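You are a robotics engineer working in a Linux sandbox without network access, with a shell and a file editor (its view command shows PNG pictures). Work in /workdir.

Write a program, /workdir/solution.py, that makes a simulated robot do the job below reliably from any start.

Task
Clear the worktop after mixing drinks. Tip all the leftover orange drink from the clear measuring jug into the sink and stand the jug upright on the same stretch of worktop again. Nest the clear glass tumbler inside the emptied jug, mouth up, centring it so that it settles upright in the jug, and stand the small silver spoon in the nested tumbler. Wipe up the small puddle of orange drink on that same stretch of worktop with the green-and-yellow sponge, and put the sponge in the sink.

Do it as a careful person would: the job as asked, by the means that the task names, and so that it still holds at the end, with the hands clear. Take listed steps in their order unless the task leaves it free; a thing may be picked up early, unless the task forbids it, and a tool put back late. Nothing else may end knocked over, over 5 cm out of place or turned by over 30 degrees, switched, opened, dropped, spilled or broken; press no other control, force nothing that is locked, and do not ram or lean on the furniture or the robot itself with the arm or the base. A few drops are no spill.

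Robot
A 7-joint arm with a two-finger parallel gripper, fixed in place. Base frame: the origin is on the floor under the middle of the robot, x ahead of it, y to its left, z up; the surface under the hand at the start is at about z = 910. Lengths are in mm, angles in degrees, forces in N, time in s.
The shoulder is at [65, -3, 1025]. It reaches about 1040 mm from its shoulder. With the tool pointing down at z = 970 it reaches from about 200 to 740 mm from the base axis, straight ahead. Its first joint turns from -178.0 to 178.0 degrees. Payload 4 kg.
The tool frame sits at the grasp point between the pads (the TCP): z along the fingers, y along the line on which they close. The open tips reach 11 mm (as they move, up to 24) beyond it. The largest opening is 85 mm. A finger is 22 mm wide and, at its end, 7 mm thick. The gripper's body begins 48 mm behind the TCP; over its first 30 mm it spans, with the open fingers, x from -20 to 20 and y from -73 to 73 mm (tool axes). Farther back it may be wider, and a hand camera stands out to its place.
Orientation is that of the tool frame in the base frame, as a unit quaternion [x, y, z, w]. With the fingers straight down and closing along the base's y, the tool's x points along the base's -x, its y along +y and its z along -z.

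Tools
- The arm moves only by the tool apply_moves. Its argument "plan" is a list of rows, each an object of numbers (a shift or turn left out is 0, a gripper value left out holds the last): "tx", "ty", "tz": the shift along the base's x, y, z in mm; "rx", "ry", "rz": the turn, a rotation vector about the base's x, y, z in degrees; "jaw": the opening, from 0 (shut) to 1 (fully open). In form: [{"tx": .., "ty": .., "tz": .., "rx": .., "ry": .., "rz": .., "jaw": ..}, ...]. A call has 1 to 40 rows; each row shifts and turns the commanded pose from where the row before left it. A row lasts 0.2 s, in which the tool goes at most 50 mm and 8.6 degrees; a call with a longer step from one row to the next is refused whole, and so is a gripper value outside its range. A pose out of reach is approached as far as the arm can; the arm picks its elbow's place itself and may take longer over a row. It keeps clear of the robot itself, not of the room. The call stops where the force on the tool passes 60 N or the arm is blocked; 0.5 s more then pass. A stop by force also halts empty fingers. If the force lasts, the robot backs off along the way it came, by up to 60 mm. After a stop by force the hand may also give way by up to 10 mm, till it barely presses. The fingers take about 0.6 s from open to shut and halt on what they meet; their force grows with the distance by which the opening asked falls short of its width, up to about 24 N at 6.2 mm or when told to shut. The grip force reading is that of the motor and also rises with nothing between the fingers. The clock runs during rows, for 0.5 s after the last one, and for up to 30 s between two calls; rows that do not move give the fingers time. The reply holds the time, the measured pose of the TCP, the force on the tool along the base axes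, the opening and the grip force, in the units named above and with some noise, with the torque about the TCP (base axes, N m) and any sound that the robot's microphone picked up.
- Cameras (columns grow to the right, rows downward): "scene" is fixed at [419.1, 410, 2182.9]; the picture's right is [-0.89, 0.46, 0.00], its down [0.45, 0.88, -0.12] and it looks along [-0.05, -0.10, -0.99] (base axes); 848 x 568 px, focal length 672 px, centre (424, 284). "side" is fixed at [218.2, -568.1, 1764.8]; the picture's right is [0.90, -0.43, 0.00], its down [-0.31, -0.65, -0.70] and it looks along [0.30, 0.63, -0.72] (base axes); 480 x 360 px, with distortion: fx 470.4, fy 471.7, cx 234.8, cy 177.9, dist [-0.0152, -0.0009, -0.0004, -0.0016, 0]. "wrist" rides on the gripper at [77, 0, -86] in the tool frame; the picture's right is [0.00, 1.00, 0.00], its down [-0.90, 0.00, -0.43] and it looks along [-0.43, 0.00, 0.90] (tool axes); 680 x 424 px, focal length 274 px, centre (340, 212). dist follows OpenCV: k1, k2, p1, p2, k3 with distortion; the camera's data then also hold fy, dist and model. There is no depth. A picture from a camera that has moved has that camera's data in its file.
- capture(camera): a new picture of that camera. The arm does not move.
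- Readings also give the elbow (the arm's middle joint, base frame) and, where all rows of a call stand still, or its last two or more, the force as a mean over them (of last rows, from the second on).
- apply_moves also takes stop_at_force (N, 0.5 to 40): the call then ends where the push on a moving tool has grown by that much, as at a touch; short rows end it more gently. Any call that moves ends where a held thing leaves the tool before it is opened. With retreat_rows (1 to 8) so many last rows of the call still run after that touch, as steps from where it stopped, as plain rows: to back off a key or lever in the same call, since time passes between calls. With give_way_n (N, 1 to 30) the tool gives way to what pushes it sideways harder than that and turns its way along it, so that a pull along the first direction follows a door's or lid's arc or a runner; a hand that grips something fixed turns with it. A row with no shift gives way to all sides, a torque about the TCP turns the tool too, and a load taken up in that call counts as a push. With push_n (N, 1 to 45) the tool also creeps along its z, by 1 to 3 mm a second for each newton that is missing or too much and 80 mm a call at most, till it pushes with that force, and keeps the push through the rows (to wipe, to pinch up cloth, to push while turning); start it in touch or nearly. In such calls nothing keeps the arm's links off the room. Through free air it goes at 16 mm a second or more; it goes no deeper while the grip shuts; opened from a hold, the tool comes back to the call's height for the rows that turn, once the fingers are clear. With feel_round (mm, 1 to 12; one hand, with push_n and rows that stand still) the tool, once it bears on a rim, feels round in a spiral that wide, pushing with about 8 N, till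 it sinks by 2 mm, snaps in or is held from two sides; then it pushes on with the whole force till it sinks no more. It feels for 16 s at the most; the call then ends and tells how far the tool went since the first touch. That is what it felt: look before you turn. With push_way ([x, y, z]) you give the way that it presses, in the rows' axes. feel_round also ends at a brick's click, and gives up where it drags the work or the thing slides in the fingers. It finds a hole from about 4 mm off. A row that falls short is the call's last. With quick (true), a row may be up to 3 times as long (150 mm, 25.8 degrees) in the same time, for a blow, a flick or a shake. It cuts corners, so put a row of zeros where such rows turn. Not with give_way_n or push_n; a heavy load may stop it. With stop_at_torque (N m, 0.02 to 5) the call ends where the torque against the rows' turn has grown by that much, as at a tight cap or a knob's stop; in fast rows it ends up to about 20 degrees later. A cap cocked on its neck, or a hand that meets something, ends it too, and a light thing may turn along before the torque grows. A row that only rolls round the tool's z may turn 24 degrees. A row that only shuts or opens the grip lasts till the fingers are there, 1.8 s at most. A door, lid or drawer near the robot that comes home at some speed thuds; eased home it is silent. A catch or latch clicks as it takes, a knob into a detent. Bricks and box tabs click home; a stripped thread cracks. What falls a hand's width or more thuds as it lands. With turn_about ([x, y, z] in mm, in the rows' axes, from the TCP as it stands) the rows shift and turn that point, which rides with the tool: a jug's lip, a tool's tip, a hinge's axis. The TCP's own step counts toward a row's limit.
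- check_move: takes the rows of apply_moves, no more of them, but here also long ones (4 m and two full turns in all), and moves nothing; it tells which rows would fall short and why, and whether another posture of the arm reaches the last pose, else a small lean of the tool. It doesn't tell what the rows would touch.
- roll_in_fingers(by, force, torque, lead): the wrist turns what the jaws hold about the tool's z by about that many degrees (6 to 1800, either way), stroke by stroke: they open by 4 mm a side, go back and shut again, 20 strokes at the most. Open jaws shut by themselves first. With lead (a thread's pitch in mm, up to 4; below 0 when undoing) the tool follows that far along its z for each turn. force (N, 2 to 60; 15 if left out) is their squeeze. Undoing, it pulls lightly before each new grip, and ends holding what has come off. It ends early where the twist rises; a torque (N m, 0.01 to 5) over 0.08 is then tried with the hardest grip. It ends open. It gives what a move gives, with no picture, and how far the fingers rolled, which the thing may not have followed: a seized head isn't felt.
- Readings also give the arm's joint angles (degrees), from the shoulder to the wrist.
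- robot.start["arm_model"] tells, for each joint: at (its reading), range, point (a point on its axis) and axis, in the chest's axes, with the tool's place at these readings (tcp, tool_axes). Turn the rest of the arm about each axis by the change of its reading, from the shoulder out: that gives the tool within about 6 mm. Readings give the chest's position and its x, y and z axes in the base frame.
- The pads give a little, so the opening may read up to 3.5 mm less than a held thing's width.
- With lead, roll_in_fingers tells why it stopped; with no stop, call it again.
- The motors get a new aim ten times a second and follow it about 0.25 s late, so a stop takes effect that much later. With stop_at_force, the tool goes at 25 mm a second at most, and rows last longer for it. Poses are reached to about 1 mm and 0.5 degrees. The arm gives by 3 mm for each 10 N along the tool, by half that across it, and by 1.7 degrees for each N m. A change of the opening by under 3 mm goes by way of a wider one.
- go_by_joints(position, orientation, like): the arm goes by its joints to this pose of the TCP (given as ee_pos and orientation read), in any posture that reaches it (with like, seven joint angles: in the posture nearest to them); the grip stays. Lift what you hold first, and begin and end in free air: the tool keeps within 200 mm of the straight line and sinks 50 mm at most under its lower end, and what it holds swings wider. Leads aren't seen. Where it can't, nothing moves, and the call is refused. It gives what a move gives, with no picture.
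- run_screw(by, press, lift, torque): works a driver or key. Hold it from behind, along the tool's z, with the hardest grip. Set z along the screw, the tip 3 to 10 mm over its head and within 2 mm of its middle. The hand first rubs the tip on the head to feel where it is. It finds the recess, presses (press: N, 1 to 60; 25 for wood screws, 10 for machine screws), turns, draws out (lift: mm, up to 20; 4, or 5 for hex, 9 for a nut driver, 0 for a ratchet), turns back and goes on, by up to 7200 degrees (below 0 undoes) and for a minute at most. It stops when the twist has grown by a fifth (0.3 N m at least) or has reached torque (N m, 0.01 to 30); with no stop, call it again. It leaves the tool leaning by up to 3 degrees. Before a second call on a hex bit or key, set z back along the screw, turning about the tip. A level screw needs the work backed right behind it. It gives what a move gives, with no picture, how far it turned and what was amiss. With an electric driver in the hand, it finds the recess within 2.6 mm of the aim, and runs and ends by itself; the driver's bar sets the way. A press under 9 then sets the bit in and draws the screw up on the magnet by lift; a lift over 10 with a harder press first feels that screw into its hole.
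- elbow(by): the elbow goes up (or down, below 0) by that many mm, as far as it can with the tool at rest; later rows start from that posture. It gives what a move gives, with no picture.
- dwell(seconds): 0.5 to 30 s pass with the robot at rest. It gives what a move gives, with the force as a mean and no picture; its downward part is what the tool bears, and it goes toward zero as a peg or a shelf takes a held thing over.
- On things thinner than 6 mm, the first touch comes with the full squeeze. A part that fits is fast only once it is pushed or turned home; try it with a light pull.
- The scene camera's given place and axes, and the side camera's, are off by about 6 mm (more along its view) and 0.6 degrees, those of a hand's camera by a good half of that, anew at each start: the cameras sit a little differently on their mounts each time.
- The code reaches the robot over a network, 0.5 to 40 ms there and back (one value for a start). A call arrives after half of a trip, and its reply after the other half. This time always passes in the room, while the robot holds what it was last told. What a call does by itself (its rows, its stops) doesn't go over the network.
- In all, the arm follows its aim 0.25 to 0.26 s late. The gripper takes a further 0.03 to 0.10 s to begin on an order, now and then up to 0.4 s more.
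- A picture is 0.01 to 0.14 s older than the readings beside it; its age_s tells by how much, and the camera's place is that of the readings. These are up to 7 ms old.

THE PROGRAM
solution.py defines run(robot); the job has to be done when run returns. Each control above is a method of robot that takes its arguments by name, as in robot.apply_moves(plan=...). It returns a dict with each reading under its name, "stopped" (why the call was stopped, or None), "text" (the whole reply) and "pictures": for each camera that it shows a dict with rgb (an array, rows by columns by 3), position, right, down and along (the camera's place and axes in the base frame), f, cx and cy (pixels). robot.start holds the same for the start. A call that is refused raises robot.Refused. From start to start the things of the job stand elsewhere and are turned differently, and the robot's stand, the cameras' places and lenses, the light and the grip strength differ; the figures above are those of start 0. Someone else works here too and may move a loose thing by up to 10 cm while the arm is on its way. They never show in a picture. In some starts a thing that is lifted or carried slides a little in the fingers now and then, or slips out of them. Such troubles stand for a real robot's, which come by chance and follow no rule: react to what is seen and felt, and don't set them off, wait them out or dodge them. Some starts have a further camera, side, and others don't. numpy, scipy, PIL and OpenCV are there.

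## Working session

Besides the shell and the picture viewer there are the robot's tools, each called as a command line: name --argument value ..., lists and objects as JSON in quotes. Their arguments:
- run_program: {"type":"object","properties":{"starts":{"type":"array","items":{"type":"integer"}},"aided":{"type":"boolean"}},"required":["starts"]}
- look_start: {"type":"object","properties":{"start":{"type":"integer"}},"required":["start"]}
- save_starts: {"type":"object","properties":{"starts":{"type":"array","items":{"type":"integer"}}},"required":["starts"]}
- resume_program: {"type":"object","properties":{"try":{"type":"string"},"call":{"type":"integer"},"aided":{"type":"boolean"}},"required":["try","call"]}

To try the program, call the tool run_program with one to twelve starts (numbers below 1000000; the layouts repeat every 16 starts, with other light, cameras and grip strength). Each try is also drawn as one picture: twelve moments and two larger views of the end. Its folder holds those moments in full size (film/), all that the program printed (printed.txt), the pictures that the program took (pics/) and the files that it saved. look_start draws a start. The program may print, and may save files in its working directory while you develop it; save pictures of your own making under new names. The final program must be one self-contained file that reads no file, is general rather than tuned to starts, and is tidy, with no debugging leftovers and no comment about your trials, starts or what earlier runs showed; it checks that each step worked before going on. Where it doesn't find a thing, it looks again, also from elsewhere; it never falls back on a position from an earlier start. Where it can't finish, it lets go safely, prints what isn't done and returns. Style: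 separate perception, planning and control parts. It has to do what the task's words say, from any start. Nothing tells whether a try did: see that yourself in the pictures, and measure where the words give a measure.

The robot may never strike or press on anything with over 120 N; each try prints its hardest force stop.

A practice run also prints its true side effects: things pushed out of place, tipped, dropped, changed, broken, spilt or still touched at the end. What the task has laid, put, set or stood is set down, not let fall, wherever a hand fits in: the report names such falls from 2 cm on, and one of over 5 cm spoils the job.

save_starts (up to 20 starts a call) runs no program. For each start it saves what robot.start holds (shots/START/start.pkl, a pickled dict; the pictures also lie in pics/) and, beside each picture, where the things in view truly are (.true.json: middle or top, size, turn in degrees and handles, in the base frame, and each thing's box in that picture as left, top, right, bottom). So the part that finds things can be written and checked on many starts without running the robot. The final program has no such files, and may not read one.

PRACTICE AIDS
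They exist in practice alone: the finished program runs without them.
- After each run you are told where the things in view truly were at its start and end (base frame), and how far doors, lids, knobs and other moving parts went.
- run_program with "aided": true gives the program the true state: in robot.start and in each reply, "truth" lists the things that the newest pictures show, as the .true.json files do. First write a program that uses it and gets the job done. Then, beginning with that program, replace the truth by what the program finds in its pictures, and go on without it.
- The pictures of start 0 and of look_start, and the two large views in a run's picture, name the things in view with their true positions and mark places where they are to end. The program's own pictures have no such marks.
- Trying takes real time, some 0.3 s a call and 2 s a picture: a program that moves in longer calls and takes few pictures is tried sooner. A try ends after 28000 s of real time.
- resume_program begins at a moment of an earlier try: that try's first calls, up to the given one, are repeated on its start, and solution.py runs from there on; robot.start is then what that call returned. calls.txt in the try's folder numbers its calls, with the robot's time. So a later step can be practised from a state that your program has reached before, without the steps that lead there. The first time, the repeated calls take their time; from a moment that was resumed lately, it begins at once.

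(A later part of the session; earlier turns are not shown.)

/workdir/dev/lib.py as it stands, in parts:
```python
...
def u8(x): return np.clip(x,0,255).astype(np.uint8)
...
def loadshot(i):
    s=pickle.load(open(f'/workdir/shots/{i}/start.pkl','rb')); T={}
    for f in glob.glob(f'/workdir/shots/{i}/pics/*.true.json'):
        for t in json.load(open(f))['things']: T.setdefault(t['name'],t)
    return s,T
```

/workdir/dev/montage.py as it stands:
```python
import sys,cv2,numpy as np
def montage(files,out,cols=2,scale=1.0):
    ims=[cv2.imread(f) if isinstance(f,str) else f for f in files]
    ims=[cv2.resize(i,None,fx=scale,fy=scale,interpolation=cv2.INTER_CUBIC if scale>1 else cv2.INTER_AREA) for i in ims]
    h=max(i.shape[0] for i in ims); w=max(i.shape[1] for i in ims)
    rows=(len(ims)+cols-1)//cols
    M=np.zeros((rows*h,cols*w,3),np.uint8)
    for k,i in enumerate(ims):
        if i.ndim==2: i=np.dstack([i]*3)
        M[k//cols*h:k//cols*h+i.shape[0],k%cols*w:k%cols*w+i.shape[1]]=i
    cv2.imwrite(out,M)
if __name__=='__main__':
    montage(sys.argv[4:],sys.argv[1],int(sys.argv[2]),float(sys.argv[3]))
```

```bash
cd /workdir && cat dev/x/job0.py dev/x/spy.py dev/lib.py dev/tags.py dev/pics.py dev/t6.py dev/tstress.py dev/tplan.py; cat dev/build.sh
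```

```text
WIDTHS = {"jug": (2.5, 10.0), "tumbler": (74.0, 82.5), "spoon": (5.0, 15.0), "sponge": (SPONGE_SQUEEZE + 0.5, 60.0)}
SURVEY = [(390, -110, 60, 0), (430, 90, 0, 15), (640, 30, 0, 15), (830, -60, 20, 25), (780, -200, -50, 10), (570, -150, -70, -10)]
NAMES={'jug':'measuring jug','tumbler':'tumbler','spoon':'spoon','sponge':'sponge'}
class Job:
    def __init__(self, robot):
        self.robot=robot
        self.arm, self.planner = Arm(robot), Planner(robot.start)
        self.things, self.held, self.grasp = true_things(robot.T), None, np.eye(4)
    def tr(self,n): print('   T',n,{k:v for k,v in self.robot.T[NAMES[n]].items() if k not in('name','box','handles','size')})
    def snap(self,tag):
        self.arm.picture('wrist'); self.robot.log[-1][1]['tag']=tag; print('   TAG',tag)
        if self.held:
            t=self.robot.T[NAMES[self.held]]; c=apply(inverse(self.arm.pose),t['centre']); print('   HELD',self.held,c,t.get('tilt'),'w',self.arm.opening)
    def travel(self, plan):
        arm = self.arm
        for joints in self.planner.route(self.things, arm.joints, plan.joints[0], min(arm.opening, FULLY_OPEN), self.held, self.grasp)[:-1]:
            arm.swing(self.planner.kinematics.frames(joints)[2], joints)
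        arm.swing(plan.path[0], plan.joints[0])
    def look(self, tag, target, distance, **how):
        self.travel(self.planner.view(self.things, target, distance, **how)); self.snap(tag)
    def survey(self):
        for x,y,roll,lean in SURVEY: self.look('survey',apply(self.things.kitchen,[x,y,0]),400,roll=roll,lean=lean)
        self.arm.picture('scene')
    def refresh(self,name,tag):
        self.snap(tag+' '+name); self.arm.picture('scene'); new=true_things(self.robot.T)
        for n in NAMES:
            if getattr(self.things,n) is None or n==self.held: continue
            old=getattr(self.things,n); p=getattr(new,n)
            if n=='tumbler': p=pose(p[:3,3],old[:3,:3])
            if n=='sponge' and p[:3,0]@old[:3,0]<0: p=p@spin(z=180)
            if np.linalg.norm((p-old)[:3,3])>4: print('   MOVED',n,(p-old)[:3,3],wrap(bearing(p[:3,0])-bearing(old[:3,0]))); self.tr(n)
            if n==name: moved=p@inverse(old); d=np.linalg.norm((p-old)[:3,3])
            setattr(self.things,n,p)
        return moved,d
    def holding(self): return self.arm.aim[None],self.grasp[None],self.arm.joints[None],np.zeros(1)
    def take(self,name):
        arm=self.arm; patience=2.0
        for attempt in range(6):
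            pick,direct=self.planner.pick(self.things,name,patience)
            arm.grip(OPENINGS[name],1); self.travel(pick); moved,d=self.refresh(name,'standoff')
            if d>10: continue
            path=moved@pick.path; near=between(path[0],path[1],3)[1]
            arm.go([path[0],near],speed=60); self.snap('near '+name)
            if name=='spoon':
                arm.go(shift(z=6)@path[1],speed=30); arm.feel(shift(z=-5)@path[1],3.0,8)
            elif arm.feel(path[1],3.0 if name=='tumbler' else 8.0,18): raise Trouble('touch')
            w=arm.grip(SPONGE_SQUEEZE if name=='sponge' else 0,1); arm.rest()
            if not WIDTHS[name][0]<w<WIDTHS[name][1]: raise Trouble('width')
            self.held,self.grasp=name,inverse(getattr(self.things,name))@arm.aim; self.snap('gripped '+name)
            arm.go(path[2],speed=40,rest=0); arm.go(path[3:],speed=80); self.snap('lifted '+name)
            if direct: return
            self.put(self.planner.bring_near(self.things,name,arm.aim,self.grasp,arm.joints)); patience=np.inf
    def put(self,plan):
        arm,name=self.arm,self.held
        arm.go(plan.path[:-1],speed=120,turning=30); self.snap('over place '+name)
        arm.feel(shift(z=-12)@plan.path[-1],2.5); self.let_go(OPENINGS[name]); setattr(self.things,name,plan.path[-1]@inverse(self.grasp))
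        arm.go(backed_off(arm.aim,STANDOFF),speed=50); self.refresh(name,'released'); self.tr(name)
    def let_go(self,opening):
        self.arm.grip(opening,1); self.held=None; self.arm.rest()
    def jug(self):
        arm=self.arm; self.take('jug'); path=self.planner.pour(self.things,*self.holding()).path
        arm.go(path[:10],speed=120,turning=30); self.snap('over sink')
        arm.go(path[10:14],turning=25,rest=0); arm.go(path[14:],turning=12); arm.rest(3); self.snap('tipped')
        arm.go(path[-2:8:-1],turning=35); self.snap('poured')
        self.put(self.planner.stand_jug(self.things,arm.aim,self.grasp,arm.joints))
        self.look('check jug',self.things.jug[:3,3]+100*UP,230)
    def tumbler(self):
        arm=self.arm; self.take('tumbler'); path=self.planner.nest(self.things,*self.holding()).path
        arm.go(path[:9],speed=100,turning=30); moved,d=self.refresh('jug','over'); path=pose(moved[:3,3]*0+apply(moved,path[-1][:3,3])-path[-1][:3,3])@path
        arm.go(path[8:],touch=4); arm.feel(shift(z=-40)@arm.aim,3); self.snap('nest low'); self.tr('tumbler'); self.let_go(FULLY_OPEN)
        arm.go(path[:8:-1],speed=60); self.refresh('tumbler','nested'); self.tr('tumbler'); self.tr('jug')
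    def spoon(self):
        arm=self.arm; self.take('spoon'); plan=self.planner.stand(self.things,*self.holding()); self.travel(plan); self.snap('spoon over')
        arm.go(plan.path[1:3],speed=50); arm.feel(shift(z=-10)@plan.path[-1],1.5); self.snap('spoon low'); self.tr('spoon'); self.let_go(OPENINGS['spoon'])
        arm.go(arm.aim@shift(z=-60),speed=40); self.snap('spoon left'); self.tr('spoon'); self.things.spoon=None; arm.go(shift(z=50)@arm.aim); self.things.bystanders.append((*self.things.jug[:2,3],85,190))
        self.look('check spoon',self.things.jug[:3,3]+100*UP,270)
    def sponge(self):
        arm=self.arm; self.look('puddle before',self.things.puddle[:3,3],230)
        self.take('sponge'); plan=self.planner.wipe(self.things,*self.holding()); self.travel(plan); p=plan.path
        arm.go(shift(z=14)@p[1],speed=60); arm.feel(shift(z=-12)@p[1],4); p=shift(z=arm.aim[2,3]-p[1][2,3]-1)@p
        arm.go([p[2],p[3]]*3+[p[1]],speed=70); self.snap('wiped'); arm.go(p[4],speed=80)
        self.look('puddle after',self.things.puddle[:3,3],230,high=27)
        sk=self.planner.into_sink(self.things,self.grasp,arm.joints); self.travel(sk)
        arm.go(shift(z=20)@sk.path[-1],speed=100); arm.feel(shift(z=-15)@sk.path[-1],2); self.let_go(FULLY_OPEN); arm.go(sk.path[0],speed=120); self.snap('in sink'); self.tr('sponge')
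def run(robot):
    robot=Spy(robot); job=Job(robot)
    try:
        job.survey()
        for step in (job.jug,job.tumbler,job.spoon,job.sponge): step()
    except (Trouble,NoPlan) as e:
        print('TROUBLE',repr(e)); job.arm.rest(1); job.snap('trouble'); job.arm.picture('scene')
        for n in NAMES: job.tr(n)
    finally: robot.save()
    print('\n'*3,'.'*1500)

import pickle,time
np.set_printoptions(precision=1,suppress=True,linewidth=160)
def DEBUG(*a): print('#',*a)
class Spy:
    def __init__(s,r): s.r=r; s.start=r.start; s.Refused=r.Refused; s.log=[('start',{},r.start)]; s.T={}; s.note(r.start); s.t0=time.time()
    def note(s,rep):
        for a in rep.get('truth') or []: s.T[a['name']]=a
    def __getattr__(s,n):
        def f(**k):
            rep=getattr(s.r,n)(**k); s.log.append((n,k,rep)); s.note(rep)
            if 'ee_pos' in rep:
                snd=[l for l in rep['text'].split('\n') if 'sound' in l.lower() or 'heard' in l.lower()]
                print(len(s.log)-1,n[:5],rep['clock'],rep['ee_pos'],'F',rep['contact_force'],rep['torque'],'w',rep['grip_width'],rep['grasp_force'],'q',[round(a) for a in rep['joint angles']],rep['stopped'] or '',*snd)
            else: print(len(s.log)-1,n,k)
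            return rep
        return f
    def save(s): pickle.dump(s.log,open('log.pkl','wb'))
def true_things(T,z=910.):
    sk=T['sink bowl inside']; K=pose(at_height(sk['top'],910))@spin(z=sk['yaw']); th=Things(K)
    def P(n,dy=0): t=T[n]; return pose(at_height(t['centre'],z))@spin(z=t.get('yaw',0)+dy)
    th.jug=P('measuring jug',180)@shift(14); th.tumbler=P('tumbler'); th.spoon=P('spoon')
    c=np.array(T['sponge']['corners']); e=[c[1]-c[0],c[2]-c[1]]; e=max(e,key=lambda a:np.hypot(*a[:2]))
    th.sponge=pose(at_height(T['sponge']['centre'],z))@spin(z=bearing(e))
    th.puddle=K@shift(392,-160); th.puddle_radius=30.
    th.bystanders=[(*apply(K,[893,48,0])[:2],r,h) for r,h in((60,25),(38,60),(12,127))]+[(*apply(K,[x,212,0])[:2],14 if x<790 else 28,18) for x in range(580,880,35)]
    return th
import sys,pickle,glob,time,os,json
sys.path.insert(0,'/workdir/dev')
from montage import montage
def DEBUG(*a): print('   #',*a)
for _f in sorted(glob.glob('/workdir/src/[a-e]*.py')): exec(compile(open(_f).read(),_f,'exec'))
np.set_printoptions(precision=1,suppress=True,linewidth=170)
def things(rep): return {a['name']:a for a in rep.get('truth') or []}
def trueK(T):
    sk=T['sink bowl inside']; return pose(at_height(sk['top'],910))@spin(z=sk['yaw'])
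def loadlog(d):
    L=pickle.load(open(glob.glob(f'/workdir/runs/{d}*/log.pkl')[0],'rb')); w=85; V=[]; T={}
    for i,(*_,r) in enumerate(L):
        w=r.get('grip_width',w); T={**T,**things(r)}
        for c,p in r.get('pictures',{}).items():
            if c=='side': continue
            v=View(p,min(w,85) if c=='wrist' else None); v.T=T; v.call=i; v.opening=w; V.append(v)
    return L,V
def u8(x): return np.clip(x,0,255).astype(np.uint8)
def bgr(x): return u8(x)[::-1,:,::-1]
def true_things(T,z=910.):
    K=trueK(T); th=Things(K)
    def P(n,dy=0): t=T[n]; return pose(at_height(t['centre'],z))@spin(z=t['yaw']+dy)
    th.jug=P('measuring jug',180)@shift(14); th.tumbler=P('tumbler'); th.spoon=P('spoon')
    c=np.array(T['sponge']['corners']); e=[c[1]-c[0],c[2]-c[1]]; e=max(e,key=lambda a:np.hypot(*a[:2]))
    th.sponge=pose(at_height(T['sponge']['centre'],z))@spin(z=bearing(e))
    th.puddle=K@shift(392,-160); th.puddle_radius=30.
    th.bystanders=[(*apply(K,[893,48,0])[:2],r,h) for r,h in((60,25),(38,60),(12,127))]+[(*apply(K,[x,212,0])[:2],14 if x<790 else 28,18) for x in range(580,880,35)]
    return th
def loadshot(i):
    s=pickle.load(open(f'/workdir/shots/{i}/start.pkl','rb')); T={}
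    for f in glob.glob(f'/workdir/shots/{i}/pics/*.true.json'):
        for t in json.load(open(f))['things']: T.setdefault(t['name'],t)
    return s,T
import sys,pickle,glob,cv2,numpy as np
sys.path.insert(0,'/workdir/dev')
from montage import montage
# usage: tags.py out cols scale run:tag[,tag] ...
ims=[]
for a in sys.argv[4:]:
    r,tags=a.split(':'); L=pickle.load(open(sorted(glob.glob(f'/workdir/runs/*{r}/log.pkl'))[-1],'rb'))
    for t in tags.split(','):
        for i,(n,k,rep) in enumerate(L):
            if k.get('tag')==t or t==str(i):
                for p in rep['pictures'].values():
                    im=np.ascontiguousarray(np.asarray(p['rgb'],np.uint8)[...,::-1]); im=cv2.resize(im,(680,im.shape[0]*680//im.shape[1]),interpolation=cv2.INTER_AREA); cv2.putText(im,f'{r} {i} {t}',(5,20),0,0.7,(0,255,255),2); ims.append(im)
montage(ims,'/workdir/view/'+sys.argv[1]+'.png',int(sys.argv[2]),float(sys.argv[3]))
import sys,pickle,glob,cv2,numpy as np
sys.path.insert(0,'/workdir/dev')
from montage import montage
# usage: pics.py run out cols scale call...
L=pickle.load(open(glob.glob(f'/workdir/runs/{sys.argv[1]}*/log.pkl')[0],'rb')); ims=[]
for c in sys.argv[5:]:
    c,*box=c.split(':')
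    for n,p in L[int(c)][2]['pictures'].items():
        im=np.ascontiguousarray(np.asarray(p['rgb'],np.uint8)[...,::-1])
        if box: x,y,w,h=map(int,box[0].split(',')); im=cv2.resize(im[y:y+h,x:x+w],(680,int(680*h/w)),interpolation=cv2.INTER_CUBIC)
        cv2.putText(im,c,(5,20),0,0.7,(0,255,255),2); ims.append(im)
montage(ims,'/workdir/view/'+sys.argv[2]+'.png',int(sys.argv[3]),float(sys.argv[4]))
from lib import *
for i in range(16):
    s,T=loadshot(i); tool=pose(s['ee_pos'],Rotation.from_quat(s['orientation']).as_matrix()); p=s['pictures']['wrist']; v=View(p,85); m=inverse(tool)@v.given; sc=s['pictures']['scene']
    print(i,m[:3,3],'pitch %.1f'%np.degrees(np.arctan2(-m[0,2],m[2,2])),'f',p['f'],p['cx'],p['cy'],p['rgb'].shape,'| scene',apply(inverse(trueK(T)),sc['position']),sc['f'],sc['rgb'].shape,[k for k in p if k not in('rgb','position','right','down','along','f','cx','cy')],[k for k in sc if k in ('dist','fy')], 'tcp',apply(inverse(trueK(T)),s['ee_pos']))
from tplan import *
import collections
rng=np.random.default_rng(int(sys.argv[1])); R={'jug':85,'tumbler':45,'spoon':60,'sponge':55}; C=collections.Counter()
for n in range(int(sys.argv[2])):
    i=n%16; s,T=loadshot(i); th=true_things(T); K=inverse(th.kitchen)
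    name=list(R)[rng.integers(4)]
    for _ in range(200):
        p=pose(rng.uniform(40,100)*heading(rng.uniform(0,360)))@getattr(th,name)@spin(z=rng.uniform(-30,30))
        b=np.array(POSTS[name],float); c=apply(p,b[:,:1]*[1,0,0])+5*UP; k=apply(K,c)
        if Room(th,[name]).gap(c,b[:,1],worktop=False)>10 and (k[:,1]-b[:,1]).min()>FRONT_EDGE and (k[:,0]-b[:,1]).min()>268 and np.linalg.norm(p[:2,3]-th.puddle[:2,3])>R[name]+30: break
    setattr(th,name,p); r=sim(s,th,False); C[r]+=1
    if r: print('   ^',n,i,name,apply(K,p[:3,3])[:2],'r%.0f'%Planner(s).reach(p[:3,3]))
print(C)
from lib import *
def desc(G): z=G[:3,2]; return 't%.0f'%np.degrees(np.arccos(min(1,-z[2])))
def sim(s,th,verbose=True):
    P=Planner(s); K=inverse(th.kitchen); out=[]; step='jug'; t0=time.time()
    def take(name):
        nonlocal th
        for n in range(3):
            pick,direct=P.pick(th,name,2.0 if n==0 else 99)
            if direct: out.append('%s b%.1f %s'%(name,pick.badness,desc(pick.grasp))); return pick
            sd=P.bring_near(th,name,pick.path[-1],pick.grasp,pick.joints[-1]); th=replace(th,**{name:sd.path[-1]@inverse(pick.grasp)})
            out.append('FETCH b%.1f %s b%.1f %s'%(pick.badness,desc(pick.grasp),sd.badness,apply(K,getattr(th,name)[:3,3])[:2].round()))
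        raise NoPlan('loop')
    try:
        pick=take('jug'); G=pick.grasp; pl=P.pour(th,*gather([pick])); step='stand'
        sd=P.stand_jug(th,pl.path[9],G,pl.joints[9]); th=replace(th,jug=sd.path[-1]@inverse(G)); out.append('stand b%.1f %s r%.0f'%(sd.badness,apply(K,th.jug[:3,3])[:2].round(),P.reach(th.jug[:3,3]))); step='tumbler'
        pick=take('tumbler'); th=replace(th,tumbler=th.jug.copy()); step='spoon'
        pick=take('spoon'); pl=P.stand(th,*gather([pick])); r=P.route(th,pick.joints[-1],pl.joints[0],12,'spoon',pick.grasp); out.append(desc(pl.path[0])); th=replace(th,spoon=None,bystanders=th.bystanders+[(*th.jug[:2,3],85,190)]); step='sponge'
        pick=take('sponge'); G=pick.grasp; w=P.wipe(th,*gather([pick])); step='sink'; sk=P.into_sink(th,G,w.joints[-1])
        r=P.route(th,pick.joints[-1],w.joints[0],50,'sponge',G); r2=P.route(th,w.joints[-1],sk.joints[0],50,'sponge',G); step=None
    except NoPlan as e: out.append(f'FAIL at {step}: {e}')
    if verbose or step: print(' | '.join(out),'t%.0f'%(time.time()-t0))
    return step
if __name__=='__main__':
    for i in map(int,sys.argv[1:]) if sys.argv[1:] else range(16):
        s,T=loadshot(i); print(i,end=' '); sim(s,true_things(T))
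#!/bin/bash
cd /workdir; cat src/[a-e]*.py dev/x/spy.py "$@" > solution.py; python3 -m py_compile solution.py && echo built
```

```bash
cd /workdir && python3 dev/tags.py a 3 1.0 "start17:survey" && python3 - <<'E'
import sys; sys.path.insert(0,'dev')
from lib import *
ims=[]
for i in range(16):
    s,T=loadshot(i); im=u8(s['pictures']['scene']['rgb'])[...,::-1]; im=cv2.resize(im,(480,im.shape[0]*480//im.shape[1]),interpolation=cv2.INTER_AREA); ims.append(np.ascontiguousarray(im))
montage(ims,'view/b.png',4,1.0)
print(T.keys())
E
```

```text
dict_keys(['sponge', 'sink bowl inside', 'measuring jug', 'sink bowl', 'right sink unit worktop', 'tumbler', 'spoon', 'tap spout'])
```

View /workdir/view/a.png

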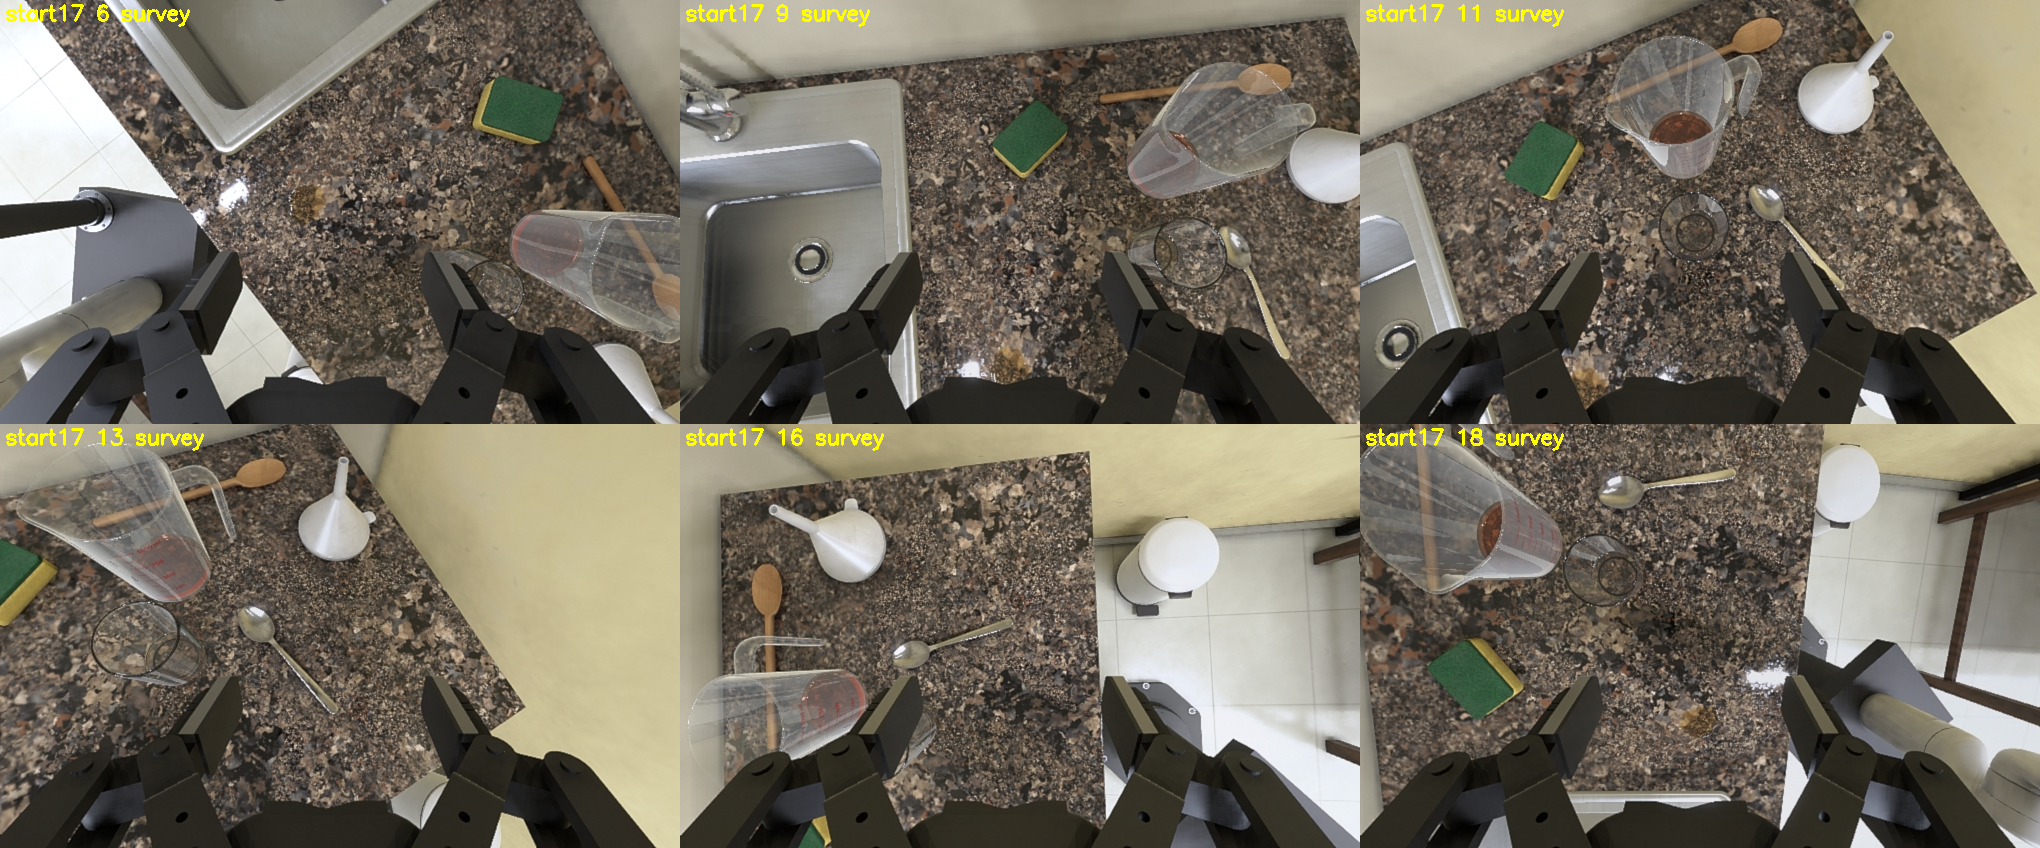

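View /workdir/view/b.png

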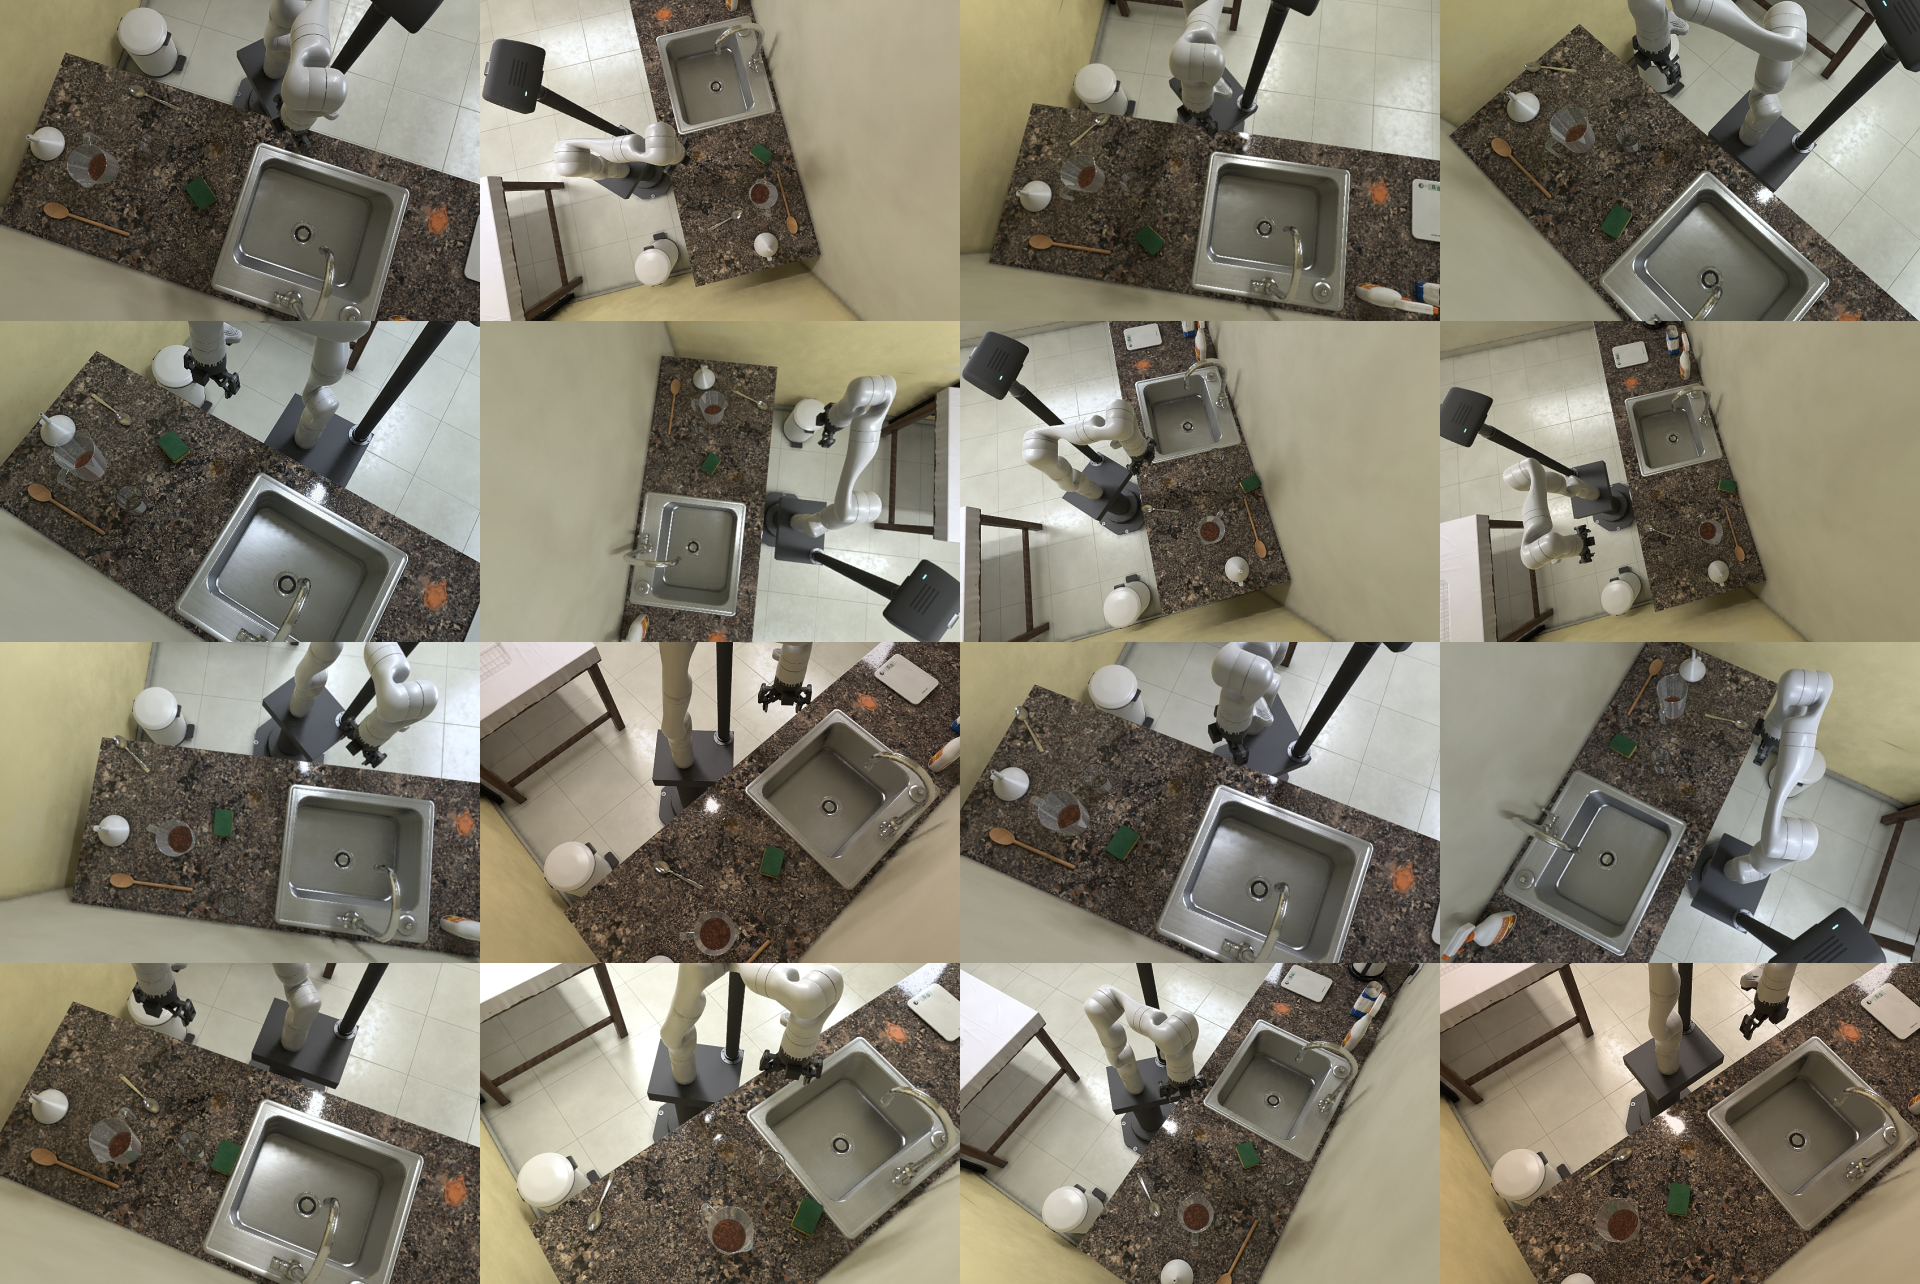

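```bash
cd /workdir && python3 dev/tags.py a 3 1.0 "start31:standoff jug,near jug,gripped jug,lifted jug,over sink,tipped,poured,over place jug,released jug" && python3 dev/tags.py b 3 1.0 "start31:check jug,standoff tumbler,near tumbler,lifted tumbler,over jug,nested tumbler,standoff spoon,lifted spoon,spoon over,spoon left,check spoon,puddle after"
```

```text
(no output)
```

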